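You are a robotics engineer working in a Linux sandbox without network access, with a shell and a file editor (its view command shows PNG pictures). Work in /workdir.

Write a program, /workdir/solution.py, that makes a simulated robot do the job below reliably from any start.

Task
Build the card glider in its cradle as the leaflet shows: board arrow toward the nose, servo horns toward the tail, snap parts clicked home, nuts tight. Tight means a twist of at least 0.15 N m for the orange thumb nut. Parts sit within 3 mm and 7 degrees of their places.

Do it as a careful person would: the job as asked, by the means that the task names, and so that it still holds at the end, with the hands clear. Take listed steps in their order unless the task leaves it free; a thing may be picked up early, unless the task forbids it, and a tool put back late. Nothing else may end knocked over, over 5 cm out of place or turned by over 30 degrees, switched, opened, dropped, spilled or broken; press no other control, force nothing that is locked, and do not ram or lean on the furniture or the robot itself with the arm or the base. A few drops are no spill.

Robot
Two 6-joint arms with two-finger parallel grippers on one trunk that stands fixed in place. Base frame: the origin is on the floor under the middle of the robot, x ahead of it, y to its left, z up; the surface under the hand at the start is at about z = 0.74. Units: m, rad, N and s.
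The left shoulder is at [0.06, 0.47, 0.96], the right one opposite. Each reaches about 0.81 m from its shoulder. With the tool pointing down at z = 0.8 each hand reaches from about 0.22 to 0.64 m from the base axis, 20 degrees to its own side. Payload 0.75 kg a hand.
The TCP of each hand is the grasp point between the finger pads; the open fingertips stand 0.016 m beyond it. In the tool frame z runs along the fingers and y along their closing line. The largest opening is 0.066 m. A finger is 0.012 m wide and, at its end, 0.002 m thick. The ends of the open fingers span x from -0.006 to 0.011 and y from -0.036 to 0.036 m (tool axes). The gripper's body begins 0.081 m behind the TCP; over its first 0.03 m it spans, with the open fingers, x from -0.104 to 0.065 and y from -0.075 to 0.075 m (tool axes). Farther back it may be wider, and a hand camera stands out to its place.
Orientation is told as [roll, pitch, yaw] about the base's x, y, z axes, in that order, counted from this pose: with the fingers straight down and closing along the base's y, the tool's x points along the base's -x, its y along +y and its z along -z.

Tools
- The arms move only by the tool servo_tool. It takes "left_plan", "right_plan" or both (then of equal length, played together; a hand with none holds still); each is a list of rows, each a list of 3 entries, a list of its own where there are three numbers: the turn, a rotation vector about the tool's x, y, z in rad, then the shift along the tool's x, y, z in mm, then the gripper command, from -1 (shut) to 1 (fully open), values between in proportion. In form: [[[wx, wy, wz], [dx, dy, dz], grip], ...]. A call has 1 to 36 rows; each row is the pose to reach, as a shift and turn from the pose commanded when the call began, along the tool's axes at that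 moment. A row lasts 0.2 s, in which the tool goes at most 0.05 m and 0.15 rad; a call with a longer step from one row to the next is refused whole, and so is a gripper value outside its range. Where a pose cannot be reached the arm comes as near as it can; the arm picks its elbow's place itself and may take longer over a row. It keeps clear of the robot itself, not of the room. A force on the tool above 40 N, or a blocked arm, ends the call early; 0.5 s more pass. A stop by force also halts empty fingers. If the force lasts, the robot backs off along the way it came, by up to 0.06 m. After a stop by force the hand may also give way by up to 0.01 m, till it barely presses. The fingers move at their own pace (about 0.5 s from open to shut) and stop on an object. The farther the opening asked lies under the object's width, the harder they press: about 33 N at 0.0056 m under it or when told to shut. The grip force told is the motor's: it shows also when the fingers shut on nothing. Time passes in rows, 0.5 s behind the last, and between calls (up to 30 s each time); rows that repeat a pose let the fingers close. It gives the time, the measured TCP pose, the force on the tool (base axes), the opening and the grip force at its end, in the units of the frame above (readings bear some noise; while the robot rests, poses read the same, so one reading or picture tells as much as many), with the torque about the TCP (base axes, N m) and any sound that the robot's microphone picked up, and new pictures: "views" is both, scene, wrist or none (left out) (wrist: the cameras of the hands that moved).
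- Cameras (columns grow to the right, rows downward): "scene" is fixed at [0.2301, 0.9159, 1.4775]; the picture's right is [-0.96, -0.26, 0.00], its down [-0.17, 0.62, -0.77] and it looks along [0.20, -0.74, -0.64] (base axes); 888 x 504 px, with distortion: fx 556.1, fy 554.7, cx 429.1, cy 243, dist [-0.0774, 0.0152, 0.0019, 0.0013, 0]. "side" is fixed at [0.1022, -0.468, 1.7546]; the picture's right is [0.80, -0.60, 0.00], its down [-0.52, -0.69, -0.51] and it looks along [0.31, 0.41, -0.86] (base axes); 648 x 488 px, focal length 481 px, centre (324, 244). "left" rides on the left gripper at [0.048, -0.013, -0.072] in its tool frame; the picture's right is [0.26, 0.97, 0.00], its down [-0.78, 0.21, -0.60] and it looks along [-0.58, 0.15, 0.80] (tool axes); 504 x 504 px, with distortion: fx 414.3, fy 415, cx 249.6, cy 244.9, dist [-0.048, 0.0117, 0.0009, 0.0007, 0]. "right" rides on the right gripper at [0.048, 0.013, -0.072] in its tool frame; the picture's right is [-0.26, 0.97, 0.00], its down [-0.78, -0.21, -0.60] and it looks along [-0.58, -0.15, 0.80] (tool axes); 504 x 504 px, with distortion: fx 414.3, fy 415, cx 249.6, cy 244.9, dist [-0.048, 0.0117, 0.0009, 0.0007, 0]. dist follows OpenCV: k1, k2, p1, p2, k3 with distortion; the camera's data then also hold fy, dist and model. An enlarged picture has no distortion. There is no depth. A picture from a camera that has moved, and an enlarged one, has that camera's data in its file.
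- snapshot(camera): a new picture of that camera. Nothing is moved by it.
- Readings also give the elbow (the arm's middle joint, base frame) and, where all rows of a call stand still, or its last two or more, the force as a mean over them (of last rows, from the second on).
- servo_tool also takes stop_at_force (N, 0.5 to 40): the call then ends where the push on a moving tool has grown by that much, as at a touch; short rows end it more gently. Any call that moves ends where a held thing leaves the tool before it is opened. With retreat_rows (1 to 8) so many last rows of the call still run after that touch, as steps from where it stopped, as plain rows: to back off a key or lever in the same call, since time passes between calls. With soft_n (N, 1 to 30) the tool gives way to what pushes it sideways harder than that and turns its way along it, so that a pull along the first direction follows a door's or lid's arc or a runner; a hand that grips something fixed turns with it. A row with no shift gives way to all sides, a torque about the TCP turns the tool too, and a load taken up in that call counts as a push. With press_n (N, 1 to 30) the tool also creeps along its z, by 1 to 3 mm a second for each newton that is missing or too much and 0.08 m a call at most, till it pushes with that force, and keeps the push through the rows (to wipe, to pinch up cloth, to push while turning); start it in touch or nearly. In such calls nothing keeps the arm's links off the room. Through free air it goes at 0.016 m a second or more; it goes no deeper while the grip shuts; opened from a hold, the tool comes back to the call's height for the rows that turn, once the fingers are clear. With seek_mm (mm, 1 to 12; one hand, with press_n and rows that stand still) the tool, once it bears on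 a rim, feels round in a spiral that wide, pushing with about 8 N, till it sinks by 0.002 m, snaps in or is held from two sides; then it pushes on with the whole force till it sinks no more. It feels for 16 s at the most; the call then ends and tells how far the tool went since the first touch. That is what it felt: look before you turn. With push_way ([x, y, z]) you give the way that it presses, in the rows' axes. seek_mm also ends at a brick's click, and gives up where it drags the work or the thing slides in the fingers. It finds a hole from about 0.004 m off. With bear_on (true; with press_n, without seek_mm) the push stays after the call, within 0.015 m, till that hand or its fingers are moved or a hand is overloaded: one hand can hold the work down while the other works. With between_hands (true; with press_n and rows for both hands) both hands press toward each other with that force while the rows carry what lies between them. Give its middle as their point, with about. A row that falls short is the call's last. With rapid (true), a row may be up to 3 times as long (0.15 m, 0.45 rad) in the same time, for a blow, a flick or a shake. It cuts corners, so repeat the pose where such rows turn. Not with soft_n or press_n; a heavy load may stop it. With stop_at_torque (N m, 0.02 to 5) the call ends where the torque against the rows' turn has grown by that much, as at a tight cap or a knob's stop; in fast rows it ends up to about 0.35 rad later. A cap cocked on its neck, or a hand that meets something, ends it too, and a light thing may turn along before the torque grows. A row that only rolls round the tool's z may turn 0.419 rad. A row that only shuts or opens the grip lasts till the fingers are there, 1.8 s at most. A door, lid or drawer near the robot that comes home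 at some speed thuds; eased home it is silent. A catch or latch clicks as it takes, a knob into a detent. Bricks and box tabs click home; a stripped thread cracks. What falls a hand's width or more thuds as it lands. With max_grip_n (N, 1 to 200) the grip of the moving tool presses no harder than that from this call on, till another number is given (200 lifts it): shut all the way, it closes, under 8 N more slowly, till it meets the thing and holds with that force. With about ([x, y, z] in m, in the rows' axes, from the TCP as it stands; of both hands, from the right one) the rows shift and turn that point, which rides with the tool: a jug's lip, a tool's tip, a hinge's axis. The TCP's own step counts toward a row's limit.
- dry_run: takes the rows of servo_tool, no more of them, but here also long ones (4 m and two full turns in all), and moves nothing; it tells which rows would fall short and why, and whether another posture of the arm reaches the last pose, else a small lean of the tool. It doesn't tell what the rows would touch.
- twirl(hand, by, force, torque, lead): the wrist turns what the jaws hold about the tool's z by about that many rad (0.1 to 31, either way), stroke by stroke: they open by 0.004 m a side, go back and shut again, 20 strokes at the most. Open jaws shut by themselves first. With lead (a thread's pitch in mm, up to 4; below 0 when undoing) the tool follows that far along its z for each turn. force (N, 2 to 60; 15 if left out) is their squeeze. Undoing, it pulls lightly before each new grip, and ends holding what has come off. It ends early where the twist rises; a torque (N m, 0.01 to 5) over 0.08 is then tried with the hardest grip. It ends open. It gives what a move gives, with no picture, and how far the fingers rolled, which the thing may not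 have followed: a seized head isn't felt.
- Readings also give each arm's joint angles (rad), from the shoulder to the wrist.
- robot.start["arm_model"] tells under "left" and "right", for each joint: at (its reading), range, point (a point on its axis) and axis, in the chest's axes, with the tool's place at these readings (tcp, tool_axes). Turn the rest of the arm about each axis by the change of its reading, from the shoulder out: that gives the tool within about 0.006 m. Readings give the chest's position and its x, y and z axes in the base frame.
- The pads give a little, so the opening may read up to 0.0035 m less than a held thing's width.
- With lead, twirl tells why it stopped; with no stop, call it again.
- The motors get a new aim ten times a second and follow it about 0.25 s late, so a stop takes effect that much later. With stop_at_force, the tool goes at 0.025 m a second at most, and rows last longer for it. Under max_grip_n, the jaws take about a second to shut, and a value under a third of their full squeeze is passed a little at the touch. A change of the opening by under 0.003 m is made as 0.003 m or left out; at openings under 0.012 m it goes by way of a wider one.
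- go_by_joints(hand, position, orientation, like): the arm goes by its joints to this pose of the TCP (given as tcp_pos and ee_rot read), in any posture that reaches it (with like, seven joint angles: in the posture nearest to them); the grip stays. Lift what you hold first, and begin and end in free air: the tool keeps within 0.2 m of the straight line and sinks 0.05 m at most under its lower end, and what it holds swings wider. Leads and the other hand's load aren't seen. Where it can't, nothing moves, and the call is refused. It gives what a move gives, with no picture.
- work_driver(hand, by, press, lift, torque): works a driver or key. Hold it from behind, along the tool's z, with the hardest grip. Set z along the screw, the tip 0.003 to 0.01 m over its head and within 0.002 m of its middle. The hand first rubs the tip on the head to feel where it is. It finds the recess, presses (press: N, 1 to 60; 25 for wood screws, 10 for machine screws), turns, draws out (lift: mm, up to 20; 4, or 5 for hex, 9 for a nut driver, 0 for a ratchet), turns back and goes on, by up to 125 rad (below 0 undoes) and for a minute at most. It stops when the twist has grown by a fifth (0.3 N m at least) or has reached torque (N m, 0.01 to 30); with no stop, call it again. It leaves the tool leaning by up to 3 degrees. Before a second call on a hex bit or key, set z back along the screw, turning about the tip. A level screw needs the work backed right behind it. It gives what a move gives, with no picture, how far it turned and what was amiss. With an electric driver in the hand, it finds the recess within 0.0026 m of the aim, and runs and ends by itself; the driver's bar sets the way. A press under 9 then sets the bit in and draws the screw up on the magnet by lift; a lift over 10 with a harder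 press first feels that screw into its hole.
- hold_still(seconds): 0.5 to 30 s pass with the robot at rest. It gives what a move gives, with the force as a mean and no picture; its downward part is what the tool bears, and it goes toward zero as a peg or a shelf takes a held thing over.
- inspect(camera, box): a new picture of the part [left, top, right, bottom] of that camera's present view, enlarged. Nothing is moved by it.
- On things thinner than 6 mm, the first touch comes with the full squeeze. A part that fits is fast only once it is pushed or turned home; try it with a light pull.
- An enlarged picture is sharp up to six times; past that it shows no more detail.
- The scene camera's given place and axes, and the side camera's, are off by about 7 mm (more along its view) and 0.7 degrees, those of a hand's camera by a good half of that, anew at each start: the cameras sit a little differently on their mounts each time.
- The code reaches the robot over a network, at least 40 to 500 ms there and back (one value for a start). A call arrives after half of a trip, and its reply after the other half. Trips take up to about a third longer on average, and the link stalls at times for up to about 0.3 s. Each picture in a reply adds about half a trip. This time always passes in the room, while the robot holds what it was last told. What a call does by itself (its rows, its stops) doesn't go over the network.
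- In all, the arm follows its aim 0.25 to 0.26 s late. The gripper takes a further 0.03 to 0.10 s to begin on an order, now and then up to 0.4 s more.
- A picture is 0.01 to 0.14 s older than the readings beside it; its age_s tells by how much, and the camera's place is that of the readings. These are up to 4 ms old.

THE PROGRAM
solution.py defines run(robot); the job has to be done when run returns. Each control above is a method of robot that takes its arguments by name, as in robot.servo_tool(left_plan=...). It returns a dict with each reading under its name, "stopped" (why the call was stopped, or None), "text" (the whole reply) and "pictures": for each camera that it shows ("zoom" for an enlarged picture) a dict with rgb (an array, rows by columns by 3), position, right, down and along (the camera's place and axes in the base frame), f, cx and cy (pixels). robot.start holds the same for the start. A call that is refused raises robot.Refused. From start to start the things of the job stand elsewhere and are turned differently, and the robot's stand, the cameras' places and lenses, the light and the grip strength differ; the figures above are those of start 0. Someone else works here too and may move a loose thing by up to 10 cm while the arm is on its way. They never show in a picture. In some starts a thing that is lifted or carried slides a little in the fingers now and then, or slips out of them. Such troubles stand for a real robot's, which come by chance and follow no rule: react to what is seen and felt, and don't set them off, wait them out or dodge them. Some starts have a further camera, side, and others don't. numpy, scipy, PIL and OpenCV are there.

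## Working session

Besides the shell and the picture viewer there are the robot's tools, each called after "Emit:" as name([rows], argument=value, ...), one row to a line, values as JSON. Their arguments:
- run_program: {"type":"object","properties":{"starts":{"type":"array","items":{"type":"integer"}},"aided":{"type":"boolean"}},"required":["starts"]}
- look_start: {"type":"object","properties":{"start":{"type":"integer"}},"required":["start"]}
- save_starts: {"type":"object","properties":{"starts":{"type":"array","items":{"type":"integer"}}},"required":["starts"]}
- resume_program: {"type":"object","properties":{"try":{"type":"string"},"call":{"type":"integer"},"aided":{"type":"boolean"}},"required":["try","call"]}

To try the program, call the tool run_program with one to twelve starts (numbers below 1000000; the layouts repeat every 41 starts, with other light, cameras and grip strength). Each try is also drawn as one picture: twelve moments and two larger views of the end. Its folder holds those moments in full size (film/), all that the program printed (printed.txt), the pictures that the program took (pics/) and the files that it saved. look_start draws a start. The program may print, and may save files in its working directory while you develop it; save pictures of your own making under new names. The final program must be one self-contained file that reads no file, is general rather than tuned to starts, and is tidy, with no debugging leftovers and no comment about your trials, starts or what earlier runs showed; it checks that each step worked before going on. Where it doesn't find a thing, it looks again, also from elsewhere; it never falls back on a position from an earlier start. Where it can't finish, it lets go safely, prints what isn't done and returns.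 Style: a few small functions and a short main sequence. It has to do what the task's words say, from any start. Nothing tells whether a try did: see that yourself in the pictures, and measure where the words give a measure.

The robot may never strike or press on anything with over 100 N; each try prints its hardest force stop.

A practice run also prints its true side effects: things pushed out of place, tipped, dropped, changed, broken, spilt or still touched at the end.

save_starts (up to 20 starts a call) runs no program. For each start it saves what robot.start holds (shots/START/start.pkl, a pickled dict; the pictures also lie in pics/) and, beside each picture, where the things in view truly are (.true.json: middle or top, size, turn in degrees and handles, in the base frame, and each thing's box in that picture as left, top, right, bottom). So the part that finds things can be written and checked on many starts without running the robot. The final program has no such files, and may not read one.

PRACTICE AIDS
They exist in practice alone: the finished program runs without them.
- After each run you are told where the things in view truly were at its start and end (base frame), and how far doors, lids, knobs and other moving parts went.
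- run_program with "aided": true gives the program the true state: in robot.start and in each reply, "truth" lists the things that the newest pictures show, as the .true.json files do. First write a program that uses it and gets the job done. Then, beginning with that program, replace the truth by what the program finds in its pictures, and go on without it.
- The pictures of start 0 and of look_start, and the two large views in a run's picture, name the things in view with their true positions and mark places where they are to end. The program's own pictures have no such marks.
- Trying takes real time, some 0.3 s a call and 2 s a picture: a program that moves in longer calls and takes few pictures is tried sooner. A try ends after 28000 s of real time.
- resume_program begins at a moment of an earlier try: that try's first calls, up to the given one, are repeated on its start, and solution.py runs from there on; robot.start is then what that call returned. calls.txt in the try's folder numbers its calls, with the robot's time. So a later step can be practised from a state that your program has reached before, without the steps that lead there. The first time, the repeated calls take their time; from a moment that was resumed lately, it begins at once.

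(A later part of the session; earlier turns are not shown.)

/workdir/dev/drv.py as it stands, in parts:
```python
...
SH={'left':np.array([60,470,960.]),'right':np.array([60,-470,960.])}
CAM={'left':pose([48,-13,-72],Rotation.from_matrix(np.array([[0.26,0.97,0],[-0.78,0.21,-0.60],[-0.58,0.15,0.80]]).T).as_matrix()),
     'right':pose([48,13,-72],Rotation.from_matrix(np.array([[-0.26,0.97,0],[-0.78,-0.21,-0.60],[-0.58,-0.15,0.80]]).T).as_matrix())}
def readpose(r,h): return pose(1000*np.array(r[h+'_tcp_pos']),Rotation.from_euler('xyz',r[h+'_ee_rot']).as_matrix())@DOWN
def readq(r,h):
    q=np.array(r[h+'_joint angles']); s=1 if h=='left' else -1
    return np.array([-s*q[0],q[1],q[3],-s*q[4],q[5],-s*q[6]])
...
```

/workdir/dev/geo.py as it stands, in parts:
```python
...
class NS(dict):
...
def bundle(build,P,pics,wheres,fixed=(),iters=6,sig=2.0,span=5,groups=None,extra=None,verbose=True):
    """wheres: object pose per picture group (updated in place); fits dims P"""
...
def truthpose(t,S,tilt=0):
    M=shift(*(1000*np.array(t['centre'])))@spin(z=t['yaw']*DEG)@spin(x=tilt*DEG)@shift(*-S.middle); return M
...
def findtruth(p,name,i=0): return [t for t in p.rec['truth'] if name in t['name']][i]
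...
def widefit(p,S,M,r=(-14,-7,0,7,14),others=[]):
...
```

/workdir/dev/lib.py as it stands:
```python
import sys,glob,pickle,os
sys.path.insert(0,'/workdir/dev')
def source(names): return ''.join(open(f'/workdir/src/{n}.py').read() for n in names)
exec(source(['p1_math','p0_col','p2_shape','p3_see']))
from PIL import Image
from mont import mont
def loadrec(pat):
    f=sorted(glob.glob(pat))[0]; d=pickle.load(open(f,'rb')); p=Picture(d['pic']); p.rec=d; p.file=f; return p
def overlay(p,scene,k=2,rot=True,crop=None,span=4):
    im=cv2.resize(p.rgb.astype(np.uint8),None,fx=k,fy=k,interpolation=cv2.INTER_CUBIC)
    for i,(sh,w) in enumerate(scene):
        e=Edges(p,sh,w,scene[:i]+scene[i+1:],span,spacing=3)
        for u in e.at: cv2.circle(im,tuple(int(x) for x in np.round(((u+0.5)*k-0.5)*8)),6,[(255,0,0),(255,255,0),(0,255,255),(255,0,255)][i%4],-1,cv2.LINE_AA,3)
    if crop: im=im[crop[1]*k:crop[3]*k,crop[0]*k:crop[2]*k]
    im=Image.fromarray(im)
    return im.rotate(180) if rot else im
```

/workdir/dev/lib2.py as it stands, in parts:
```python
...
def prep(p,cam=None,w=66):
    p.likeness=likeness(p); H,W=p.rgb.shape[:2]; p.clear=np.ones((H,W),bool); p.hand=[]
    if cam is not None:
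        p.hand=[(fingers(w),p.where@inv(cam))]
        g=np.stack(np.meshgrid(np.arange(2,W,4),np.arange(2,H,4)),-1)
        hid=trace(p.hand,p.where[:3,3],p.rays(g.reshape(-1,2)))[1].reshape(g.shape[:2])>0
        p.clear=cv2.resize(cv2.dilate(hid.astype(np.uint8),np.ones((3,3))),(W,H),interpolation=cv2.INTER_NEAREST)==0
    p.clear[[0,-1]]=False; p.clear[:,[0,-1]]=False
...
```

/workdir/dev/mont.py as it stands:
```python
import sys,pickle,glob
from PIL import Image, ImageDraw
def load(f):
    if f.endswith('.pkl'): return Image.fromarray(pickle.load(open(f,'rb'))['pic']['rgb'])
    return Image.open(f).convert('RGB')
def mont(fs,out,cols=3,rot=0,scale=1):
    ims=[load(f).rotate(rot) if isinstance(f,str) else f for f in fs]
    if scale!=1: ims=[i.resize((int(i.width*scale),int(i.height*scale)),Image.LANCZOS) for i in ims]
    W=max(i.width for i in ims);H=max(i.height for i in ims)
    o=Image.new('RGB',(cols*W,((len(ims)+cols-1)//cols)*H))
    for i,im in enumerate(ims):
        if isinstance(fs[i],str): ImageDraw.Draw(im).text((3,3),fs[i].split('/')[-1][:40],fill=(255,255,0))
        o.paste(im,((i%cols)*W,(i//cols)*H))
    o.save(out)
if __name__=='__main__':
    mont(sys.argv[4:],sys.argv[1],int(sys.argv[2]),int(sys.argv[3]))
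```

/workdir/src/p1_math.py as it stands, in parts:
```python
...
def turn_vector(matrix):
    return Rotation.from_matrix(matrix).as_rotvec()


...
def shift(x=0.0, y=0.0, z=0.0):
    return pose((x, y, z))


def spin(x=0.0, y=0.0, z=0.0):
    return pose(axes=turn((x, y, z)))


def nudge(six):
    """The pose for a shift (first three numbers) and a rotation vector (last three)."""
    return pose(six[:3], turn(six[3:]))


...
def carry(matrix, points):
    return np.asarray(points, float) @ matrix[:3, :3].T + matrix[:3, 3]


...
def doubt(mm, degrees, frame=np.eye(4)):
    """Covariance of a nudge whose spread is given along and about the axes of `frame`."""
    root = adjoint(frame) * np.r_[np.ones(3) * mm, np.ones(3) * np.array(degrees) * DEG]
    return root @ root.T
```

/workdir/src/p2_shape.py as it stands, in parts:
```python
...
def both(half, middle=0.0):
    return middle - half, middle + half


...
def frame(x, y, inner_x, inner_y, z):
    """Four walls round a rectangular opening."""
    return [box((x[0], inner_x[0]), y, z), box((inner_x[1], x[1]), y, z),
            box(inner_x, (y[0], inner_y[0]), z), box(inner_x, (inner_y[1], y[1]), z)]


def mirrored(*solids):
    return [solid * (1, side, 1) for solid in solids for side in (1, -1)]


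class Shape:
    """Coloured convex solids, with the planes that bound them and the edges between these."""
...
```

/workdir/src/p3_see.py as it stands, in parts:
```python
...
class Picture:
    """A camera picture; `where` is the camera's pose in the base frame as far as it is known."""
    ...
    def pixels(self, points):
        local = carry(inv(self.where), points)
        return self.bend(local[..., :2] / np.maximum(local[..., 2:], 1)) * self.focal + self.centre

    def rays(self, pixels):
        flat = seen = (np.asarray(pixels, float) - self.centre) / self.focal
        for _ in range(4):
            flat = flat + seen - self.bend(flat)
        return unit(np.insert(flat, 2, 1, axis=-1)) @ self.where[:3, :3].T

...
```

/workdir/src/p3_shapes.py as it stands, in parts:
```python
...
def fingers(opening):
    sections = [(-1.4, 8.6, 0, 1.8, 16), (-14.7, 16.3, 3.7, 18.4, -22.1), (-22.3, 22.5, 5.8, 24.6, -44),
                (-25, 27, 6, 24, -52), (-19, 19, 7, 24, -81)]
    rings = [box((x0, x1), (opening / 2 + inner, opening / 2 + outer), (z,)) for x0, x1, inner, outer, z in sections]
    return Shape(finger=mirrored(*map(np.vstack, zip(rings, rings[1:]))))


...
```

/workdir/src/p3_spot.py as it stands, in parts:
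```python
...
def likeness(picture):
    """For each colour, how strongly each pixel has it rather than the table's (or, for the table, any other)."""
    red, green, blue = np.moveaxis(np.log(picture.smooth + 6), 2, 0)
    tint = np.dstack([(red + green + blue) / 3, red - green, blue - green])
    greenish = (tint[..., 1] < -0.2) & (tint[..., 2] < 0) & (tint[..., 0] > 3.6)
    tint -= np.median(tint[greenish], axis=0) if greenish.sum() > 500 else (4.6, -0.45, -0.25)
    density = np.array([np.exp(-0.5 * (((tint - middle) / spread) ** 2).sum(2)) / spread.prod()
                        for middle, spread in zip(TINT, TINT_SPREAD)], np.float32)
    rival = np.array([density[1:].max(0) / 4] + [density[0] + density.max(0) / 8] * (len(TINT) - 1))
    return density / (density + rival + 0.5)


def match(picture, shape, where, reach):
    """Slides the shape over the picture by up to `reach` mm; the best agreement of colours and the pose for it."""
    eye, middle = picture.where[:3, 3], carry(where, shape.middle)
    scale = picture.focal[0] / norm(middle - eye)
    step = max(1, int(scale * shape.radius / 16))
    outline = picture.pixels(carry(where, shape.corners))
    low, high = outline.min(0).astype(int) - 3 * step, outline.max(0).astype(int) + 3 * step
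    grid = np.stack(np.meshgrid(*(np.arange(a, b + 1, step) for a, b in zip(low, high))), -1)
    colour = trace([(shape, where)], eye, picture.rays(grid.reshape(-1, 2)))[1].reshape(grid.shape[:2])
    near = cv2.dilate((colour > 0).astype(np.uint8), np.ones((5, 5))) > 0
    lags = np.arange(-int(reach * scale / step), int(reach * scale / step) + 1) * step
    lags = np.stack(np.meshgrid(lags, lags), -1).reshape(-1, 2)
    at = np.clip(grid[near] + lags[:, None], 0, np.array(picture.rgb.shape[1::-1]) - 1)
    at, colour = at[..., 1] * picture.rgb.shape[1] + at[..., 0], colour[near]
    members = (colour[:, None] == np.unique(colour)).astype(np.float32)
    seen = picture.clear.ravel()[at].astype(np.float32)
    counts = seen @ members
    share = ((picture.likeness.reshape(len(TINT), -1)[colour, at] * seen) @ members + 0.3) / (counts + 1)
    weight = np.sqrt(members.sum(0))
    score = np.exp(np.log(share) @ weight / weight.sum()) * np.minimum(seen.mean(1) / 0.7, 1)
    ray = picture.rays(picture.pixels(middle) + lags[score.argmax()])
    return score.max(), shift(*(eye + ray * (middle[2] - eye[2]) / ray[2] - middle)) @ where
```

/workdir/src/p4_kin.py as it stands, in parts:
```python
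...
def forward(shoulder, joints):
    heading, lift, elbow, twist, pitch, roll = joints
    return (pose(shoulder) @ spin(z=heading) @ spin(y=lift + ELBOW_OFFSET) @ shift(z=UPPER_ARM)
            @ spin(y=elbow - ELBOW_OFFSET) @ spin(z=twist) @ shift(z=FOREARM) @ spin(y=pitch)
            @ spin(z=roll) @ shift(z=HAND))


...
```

View /workdir/tmp/a.png

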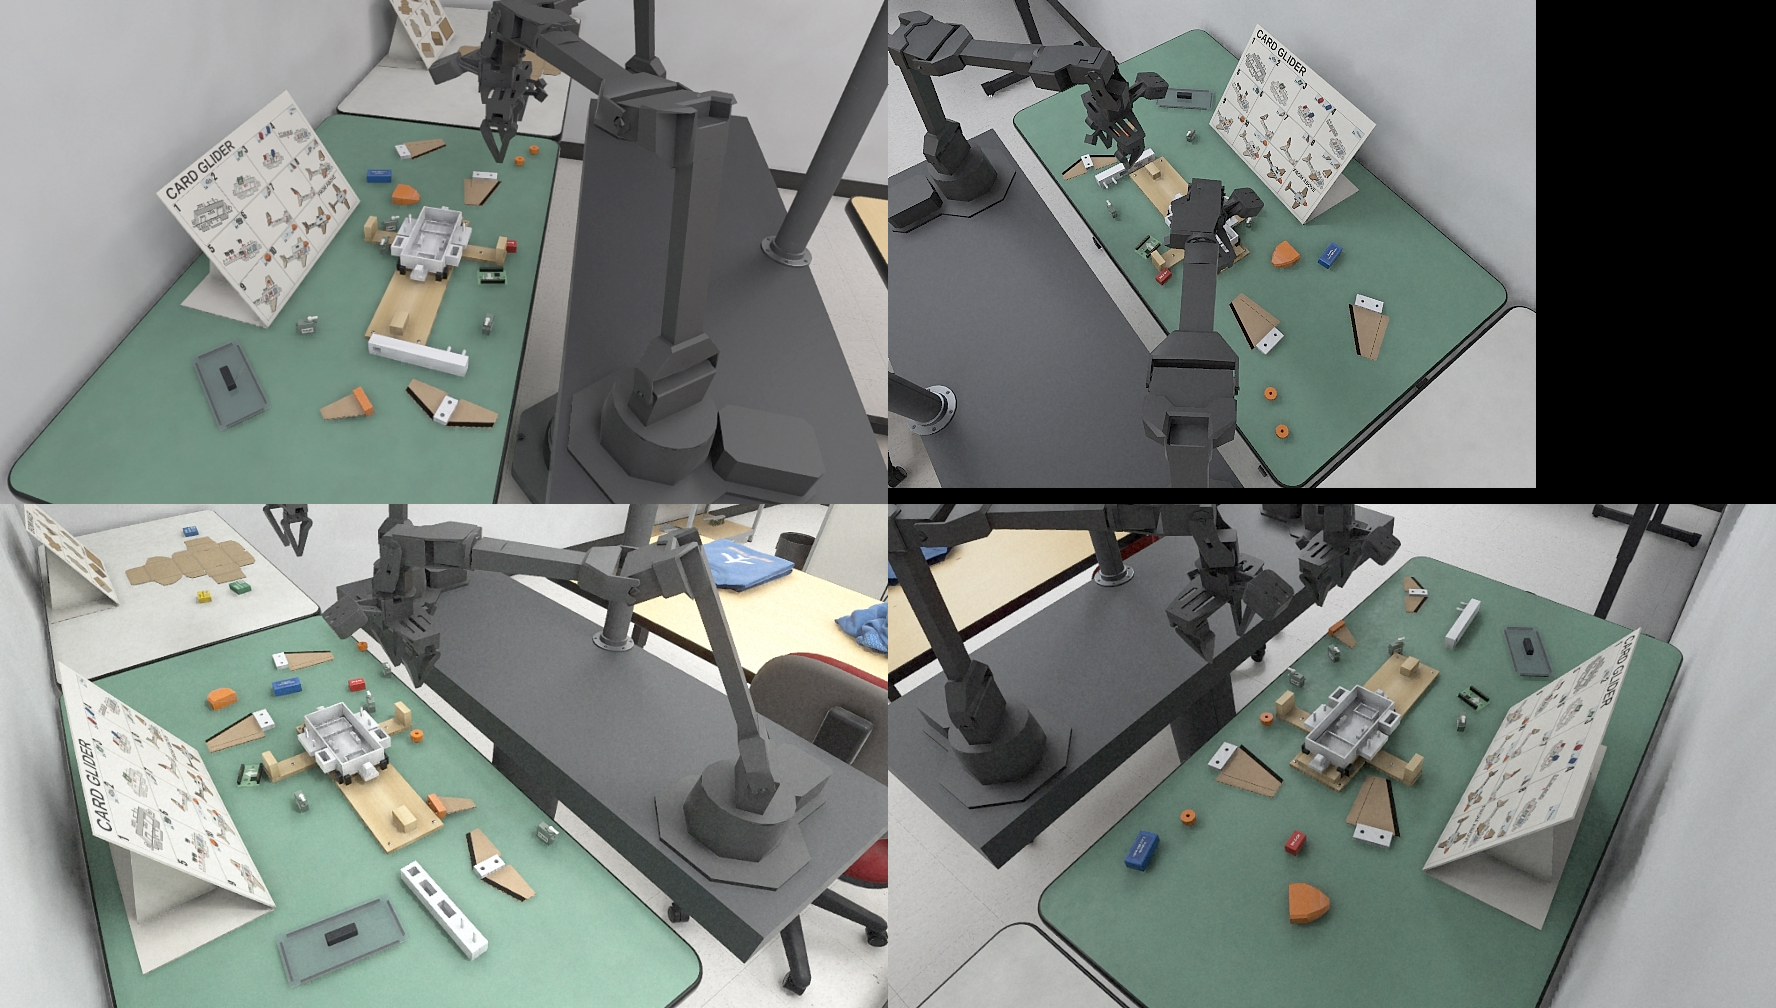

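```bash
cd /workdir; python3 - <<'E'
import sys; sys.path.insert(0,'dev')
from lib2 import *
st=pickle.load(open('shots/0/start.pkl','rb')); A,B=Picture(st['pictures']['scene']),Picture(st['pictures']['side'])
def tri(a,b):
    ra,rb=A.rays(a),B.rays(b); t=np.linalg.lstsq(np.c_[ra,-rb],B.where[:3,3]-A.where[:3,3],rcond=None)[0]
    return (A.where[:3,3]+t[0]*ra+B.where[:3,3]+t[1]*rb)/2
C=np.array([tri(a,b) for a,b in (((268,326),(323,126)),((359,202),(416,222)),((157,193),(367,24)),((289,91),(488,124)))]); print(C,norm(C[0]-C[1]),norm(C[2]-C[3]),norm(C[0]-C[2]),norm(C[1]-C[3]))
def onz(p,u,z): r=p.rays(u); return p.where[:3,3]+r*(z-p.where[2,3])/r[2]
print('base back',onz(A,(181,304),740),onz(B,(470,190),740))
P=Picture(pickle.load(open('shots/10/start.pkl','rb'))['pictures']['scene']);Q=Picture(pickle.load(open('shots/4/start.pkl','rb'))['pictures']['scene'])
for z in (790,810,833): print(z,onz(A,(590,100),z),onz(A,(548,500),z),onz(B,(102,129),z),onz(P,(760,932-504),z),onz(Q,(983-888,838-504),z))
for s,p,us in((10,P,[(274,906-504),(143,973-504)]),(4,Q,[(1424-888,869-504),(1542-888,929-504)])): print([onz(p,u,740) for u in us])
print([pickle.load(open(f'shots/{s}/start.pkl','rb'))['chest position'][2] for s in range(0,40,4)])
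E
```

```text
[[699.71 340.38 724.36]
 [682.5  -70.4  725.1 ]
 [840.84 339.23 993.55]
 [824.97 -81.48 987.54]] 411.1438316645508 421.05184445420383 303.94495162780515 298.82792469170016
base back [863.18 351.33 740.  ] [872.69 -84.4  740.  ]
790 [ 173.34 -624.47  790.  ] [170.8  565.99 790.  ] [185.01 646.05 790.  ] [131.21 582.52 790.  ] [ 126.21 -577.17  790.  ]
810 [ 174.99 -579.66  810.  ] [172.52 576.17 810.  ] [183.3  622.95 810.  ] [149.06 584.81 810.  ] [ 144.82 -579.5   810.  ]
833 [ 176.89 -528.13  833.  ] [174.51 587.87 833.  ] [181.32 596.39 833.  ] [169.58 587.44 833.  ] [ 166.21 -582.19  833.  ]
[array([641.66, 161.24, 740.  ]), array([829.69, 166.4 , 740.  ])]
[array([ 702.94, -198.66,  740.  ]), array([ 893.95, -188.12,  740.  ])]
[0.96, 0.96, 0.9599, 0.96, 0.9598, 0.96, 0.9601, 0.96, 0.96, 0.9602]
```

```bash
cd /workdir; python3 - <<'E'
import sys; sys.path.insert(0,'dev')
from lib import *
mont(sorted(glob.glob('runs/007_start1/rec*hatch*'))[1:5],'tmp/a.png',4,180,0.95)
E
```

```text
(no output)
```

View /workdir/tmp/a.png

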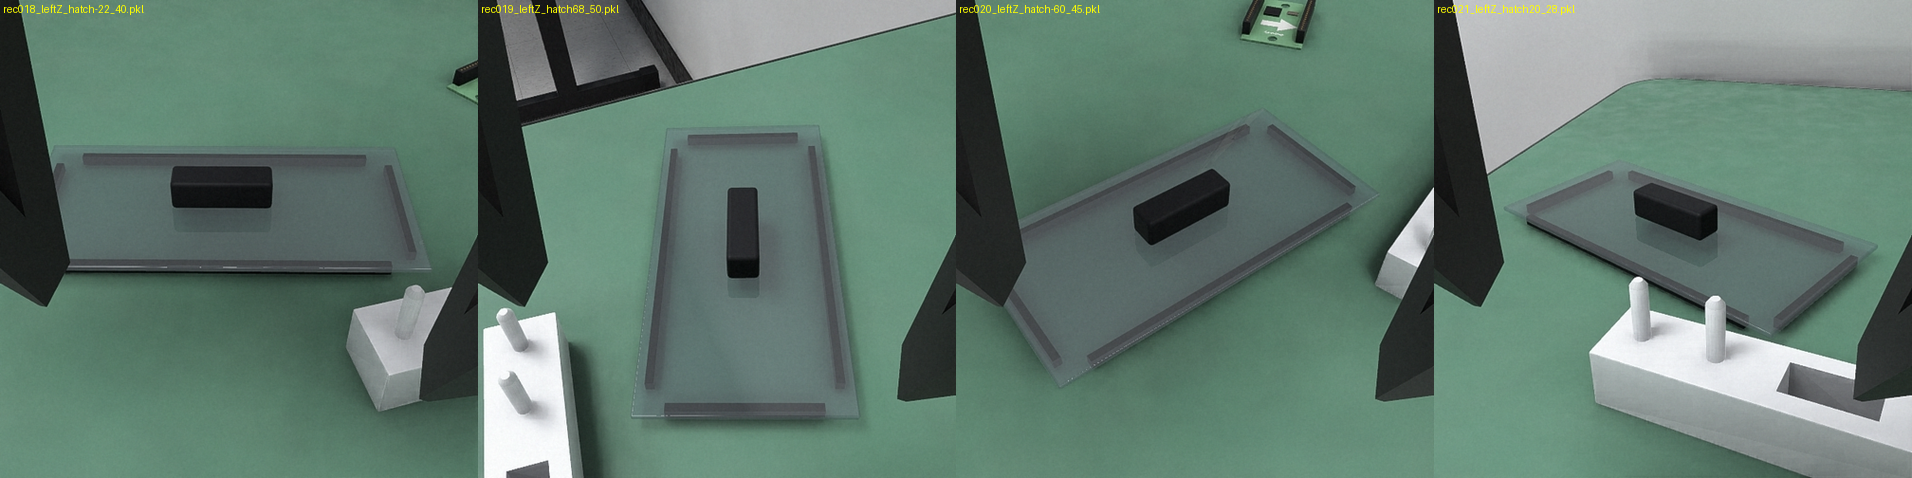

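```bash
cd /workdir; cat > dev/h1.py <<'E'
from lib2 import *
H=NS(L=85,W=42,z0=5,z1=7,hx=21.7,hy=7,H=23,ax=70,ay0=35.5,ay1=38.7,bx0=78.5,bx1=81.7,by=27)
def hatch2(p):
    return dict(glass=[*frame(both(p.L),both(p.W),both(p.L-0.01),both(p.W-0.01),(p.z0,p.z1))],
       black=[box(both(p.hx),both(p.hy),(p.z1,p.H))],grey=[*mirrored(box(both(p.ax),(p.ay0,p.ay1),(0,p.z0))),box((p.bx0,p.bx1),both(p.by),(0,p.z0)),box((-p.bx1,-p.bx0),both(p.by),(0,p.z0))])
pics=[loadrec(f) for f in sorted(glob.glob('/workdir/runs/007_start1/rec*hatch*')+glob.glob('/workdir/runs/006_start0/rec*hatch*'))]
S=Shape(**hatch2(H)); wh=[]
for p in pics:
    prep(p); sc,M=match(p,SHAPES['hatch'],truthpose(findtruth(p,'hatch'),S),40); f=widefit(p,S,M,r=(-3,0,3)); wh.append(f.where); print(round(sc,2),round(f.score,2))
bundle(hatch2,H,pics,wh,fixed=['L'],iters=6,span=4)
S=Shape(**hatch2(H))
mont([overlay(pics[i],[(S,wh[i])],k=1) for i in (5,6,7,8)],'/workdir/tmp/a.png',4,scale=0.95)
D=pickle.load(open('/workdir/tmp/cal2.pkl','rb'))
E
python3 dev/h1.py
```

```text
bash:  2607 Killed                     python3 dev/h1.py
```

View /workdir/tmp/a.png

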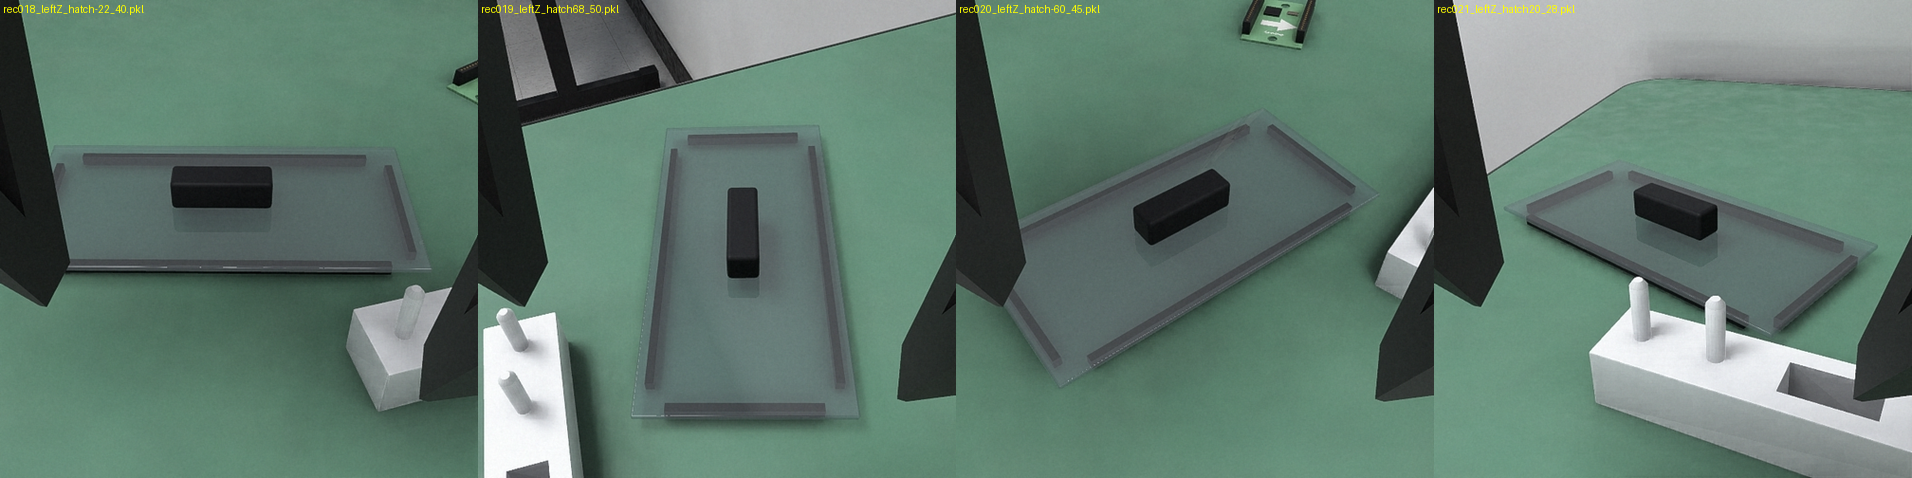

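```bash
cd /workdir; (ulimit -v 2500000; python3 dev/h1.py 2>&1 | tail -12)
```

```text
Traceback (most recent call last):
  File "/workdir/dev/h1.py", line 9, in <module>
    prep(p); sc,M=match(p,SHAPES['hatch'],truthpose(findtruth(p,'hatch'),S),40); f=widefit(p,S,M,r=(-3,0,3)); wh.append(f.where); print(round(sc,2),round(f.score,2))
                  ~~~~~^^^^^^^^^^^^^^^^^^^^^^^^^^^^^^^^^^^^^^^^^^^^^^^^^^^^^^^^
  File "<string>", line 106, in match
  File "<string>", line 215, in rays
  File "<string>", line 206, in bend
numpy._core._exceptions._ArrayMemoryError: Unable to allocate 190. MiB for an array with shape (24874245, 1) and data type float64
```

```bash
cd /workdir; python3 - <<'E'
s=open('src/p3_spot.py').read()
s=s.replace("    outline = picture.pixels(carry(where, shape.corners))\n","    outline = np.clip(picture.pixels(carry(where, shape.corners)), -150, max(picture.rgb.shape) + 150)\n")
s=s.replace("greenish = (tint[..., 1] < -0.2) & (tint[..., 2] < 0) & (tint[..., 0] > 3.6)","greenish = (tint[..., 1] + tint[..., 2] < -0.25) & (tint[..., 1] < -0.08) & (tint[..., 2] < 0.03) & (tint[..., 0] > 3.7)").replace("(4.6, -0.45, -0.25)","(4.7, -0.3, -0.17)")
open('src/p3_spot.py','w').write(s)
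E
sed -i "s#sorted(glob.glob('/workdir/runs/007_start1/rec\*hatch\*')+glob.glob('/workdir/runs/006_start0/rec\*hatch\*'))#sorted(glob.glob('/workdir/runs/007_start1/rec*hatch*'))#; s/for i in (5,6,7,8)/for i in (1,2,3,4)/" dev/h1.py
(ulimit -v 2500000; python3 dev/h1.py 2>&1 | tail -12)
```

```text
0.77 0.53
0.69 0.43
0.82 0.41
0.77 0.37
0.75 0.43
score 0.486 8729 W=41.62,z0=5.16,z1=7.24,hx=21.90,hy=5.29,H=22.28,ax=70.24,ay0=34.93,ay1=38.16,bx0=78.45,bx1=81.63,by=29.76
```

View /workdir/tmp/a.png

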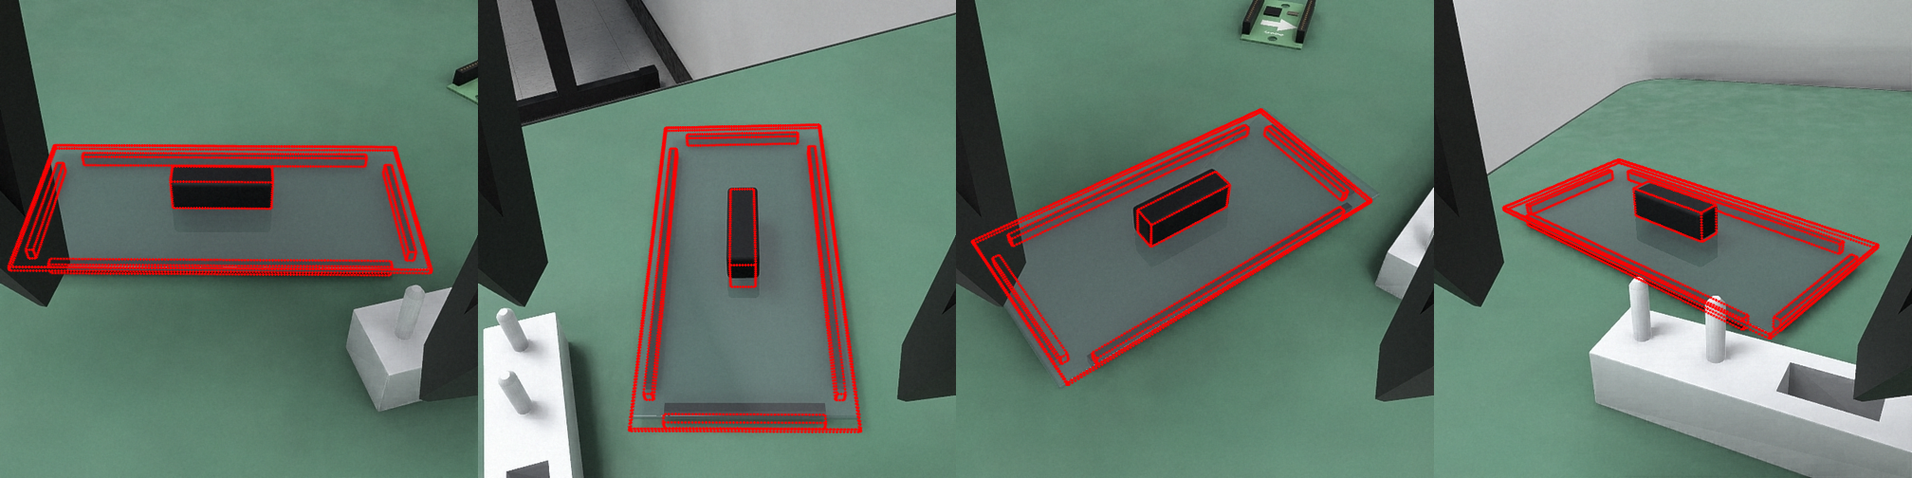

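```bash
cd /workdir; python3 - <<'E'
s=open('dev/h1.py').read()
s=s.replace("f=widefit(p,S,M,r=(-3,0,3));","f=max((Fit([(p,[])],S,M@nudge(np.random.normal(size=6)*[1,1,6,.04,.04,.03]),doubt(3,2),(16,8,4)) for _ in range(40)),key=lambda f:f.score);").replace("by=27","by=30").replace("hy=7","hy=6")
s+='''
COLOUR_INDEX['paper']=COLOUR_INDEX['white']
L=NS(W=210,X=141,Z=265,t=4,z0=2)
def leaf(p): return dict(paper=[np.array([(x,y,z) for x,z in ((0,0),(0,p.z0),(p.X,p.Z),(p.X+p.t,p.Z-2),(p.t,0)) for y in both(p.W)])])
S=Shape(**leaf(L)); pics=[];wh=[]
for s,g in ((0,(690,130,-2)),(1,(600,45,6)),(2,(665,60,0)),(3,(678,20,5))):
    ps=[]
    for st,h,f,cam,C,Fw,sc in D:
        if st==s:
            p=loadrec(f); p.where=C; p.hand=[(fingers(66),C@inv(cam)),(CRADLE,Fw)]; ps.append(p)
    M=shift(g[0],g[1],740)@spin(z=g[2]*DEG)
    f=Fit([(p,p.hand) for p in ps],S,M,doubt((12,25,0.3),(0.1,0.1,3)),(50,20,8,4)); print(s,f.score,f.count,f.where[:3,3],turn_vector(f.where[:3,:3])/DEG)
    pics+=ps; wh.append(f.where); grp=globals().setdefault('GG',[]); grp+=[s]*len(ps)
bundle(leaf,L,pics,wh,iters=6,span=10,sig=5,groups=GG,extra=lambda p,w:p.hand)
print([(w[:3,3],turn_vector(w[:3,:3])/DEG) for w in wh])
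'''
open('dev/h1.py','w').write(s)
E
(ulimit -v 2800000; python3 dev/h1.py 2>&1 | tail -12)
```

```text
0.77 0.57
0.69 0.43
0.82 0.45
0.77 0.41
0.75 0.45
score 0.513 8695 W=42.26,z0=5.08,z1=7.19,hx=21.73,hy=5.74,H=21.97,ax=70.16,ay0=35.41,ay1=38.69,bx0=78.33,bx1=81.62,by=30.18
0 0.7422792389434044 951 [683.16 137.66 742.79] [-0.11  0.17 -2.44]
1 0.8632994092532151 2041 [611.08  48.04 743.52] [-0.04  0.5   6.15]
2 0.8711251779983432 1525 [658.98  81.97 743.38] [-0.11  0.26 -2.63]
3 0.8421146698792789 1351 [672.09  32.29 743.48] [0.05 0.3  5.04]
score 0.946 7265 W=210.20,X=145.23?,Z=275.61?,t=4.00?,z0=1.00
[(array([681.28, 137.99, 744.52]), array([-0.  ,  2.62, -2.46])), (array([610.32,  48.21, 744.29]), array([-0.2 ,  2.22,  6.07])), (array([658.15,  81.86, 744.14]), array([-0.03,  2.04, -2.61])), (array([671.01,  32.52, 744.38]), array([-0.14,  2.22,  4.86]))]
```

```bash
cd /workdir; python3 - <<'E'
import sys; sys.path.insert(0,'dev')
from lib2 import *
K=[1,1,1,1000,1000,1000]
for h in SH:
    A=[];B=[]
    for s in range(40):
        st=pickle.load(open(f'/workdir/shots/{s}/start.pkl','rb')); q=Picture(st['pictures'][h]); F=forward(SH[h],readq(st,h))
        A.append(gap(F@CAM[h],q.where)*K); B.append(gap(F,readpose(st,h))*K)
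    print(h,'cam',np.mean(A,0),np.std(A,0),'tcp',np.mean(B,0),np.std(B,0))
for s in (0,1,2,3):
  for h in SH:
    A=[];B=[];C=[]
    for f in sorted(glob.glob(f'runs/009_start{s}/rec*{h}_cal*'))[:10]:
        p=loadrec(f); r=p.rec['read']; F=forward(SH[h],readq(r,h)); A.append(gap(F@CAM[h],p.where)*K); B.append(gap(F,readpose(r,h))*K); C.append(readpose(r,h)[:3,3]-F[:3,3])
    print(s,h,'cam',np.mean(A,0),np.std(A,0),'tcp',np.mean(B,0)[:3],np.std(B,0)[:3],'base',np.mean(C,0),np.std(C,0))
E
```

```text
left cam [ 0.49  0.18 -0.85  0.52  1.    2.36] [0.41 0.54 0.31 1.3  1.08 1.27] tcp [ 0.16  0.26 -0.19 -0.03 -0.77 -0.72] [0.23 0.23 0.31 0.93 0.89 0.95]
right cam [-0.83 -0.5  -0.32  0.59 -1.15 -1.64] [1.04 0.84 0.76 1.36 1.25 1.43] tcp [ 0.19 -0.31 -0.18 -0.2  -0.97  0.77] [0.31 0.27 0.38 1.11 1.   1.11]
0 left cam [ 0.35  0.1  -1.01 -0.06  1.34  1.78] [0.51 0.45 0.28 0.84 0.81 1.01] tcp [ 0.01 -0.09 -0.33] [0.26 0.29 0.36] base [-0.06  0.23  0.35] [0.25 0.22 0.33]
0 right cam [-1.16 -0.33 -0.44  0.56 -1.27 -3.06] [0.29 0.47 0.5  1.22 0.78 0.72] tcp [ 0.13  0.11 -0.14] [0.28 0.29 0.46] base [-0.21 -0.1   0.15] [0.23 0.29 0.46]
1 left cam [ 0.35  0.24 -0.57  1.03  2.64  0.65] [0.25 0.25 0.39 1.14 0.78 0.64] tcp [ 0.18 -0.08  0.07] [0.37 0.28 0.3 ] base [-0.08  0.38 -0.04] [0.23 0.18 0.33]
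1 right cam [ 0.28 -1.23 -1.1  -0.07  0.16 -3.79] [0.81 0.39 0.3  1.18 1.14 0.79] tcp [ 0.21  0.1  -0.18] [0.31 0.4  0.29] base [-0.16 -0.24  0.15] [0.32 0.37 0.29]
2 left cam [ 0.42  0.75 -0.91  1.53  2.09  2.02] [0.28 0.46 0.34 1.04 0.93 0.89] tcp [-0.04  0.11 -0.4 ] [0.33 0.28 0.42] base [-0.09  0.17  0.4 ] [0.23 0.32 0.43]
2 right cam [ 0.48 -1.3  -1.11 -0.63 -0.04 -2.54] [0.9  0.4  0.46 0.83 0.73 1.3 ] tcp [ 0.06  0.36 -0.22] [0.41 0.28 0.3 ] base [-0.41 -0.01  0.24] [0.22 0.3  0.39]
3 left cam [ 0.6   0.16 -1.07  0.99  0.02  2.79] [0.22 0.37 0.44 1.62 0.87 0.75] tcp [ 0.33 -0.15 -0.22] [0.3  0.3  0.27] base [-0.22  0.23  0.27] [0.35 0.24 0.29]
3 right cam [-0.63 -1.4  -1.06  1.67 -1.16 -0.6 ] [0.85 0.54 0.42 0.7  1.27 1.36] tcp [ 0.12  0.07 -0.4 ] [0.13 0.27 0.18] base [-0.13 -0.2   0.39] [0.17 0.12 0.21]
```

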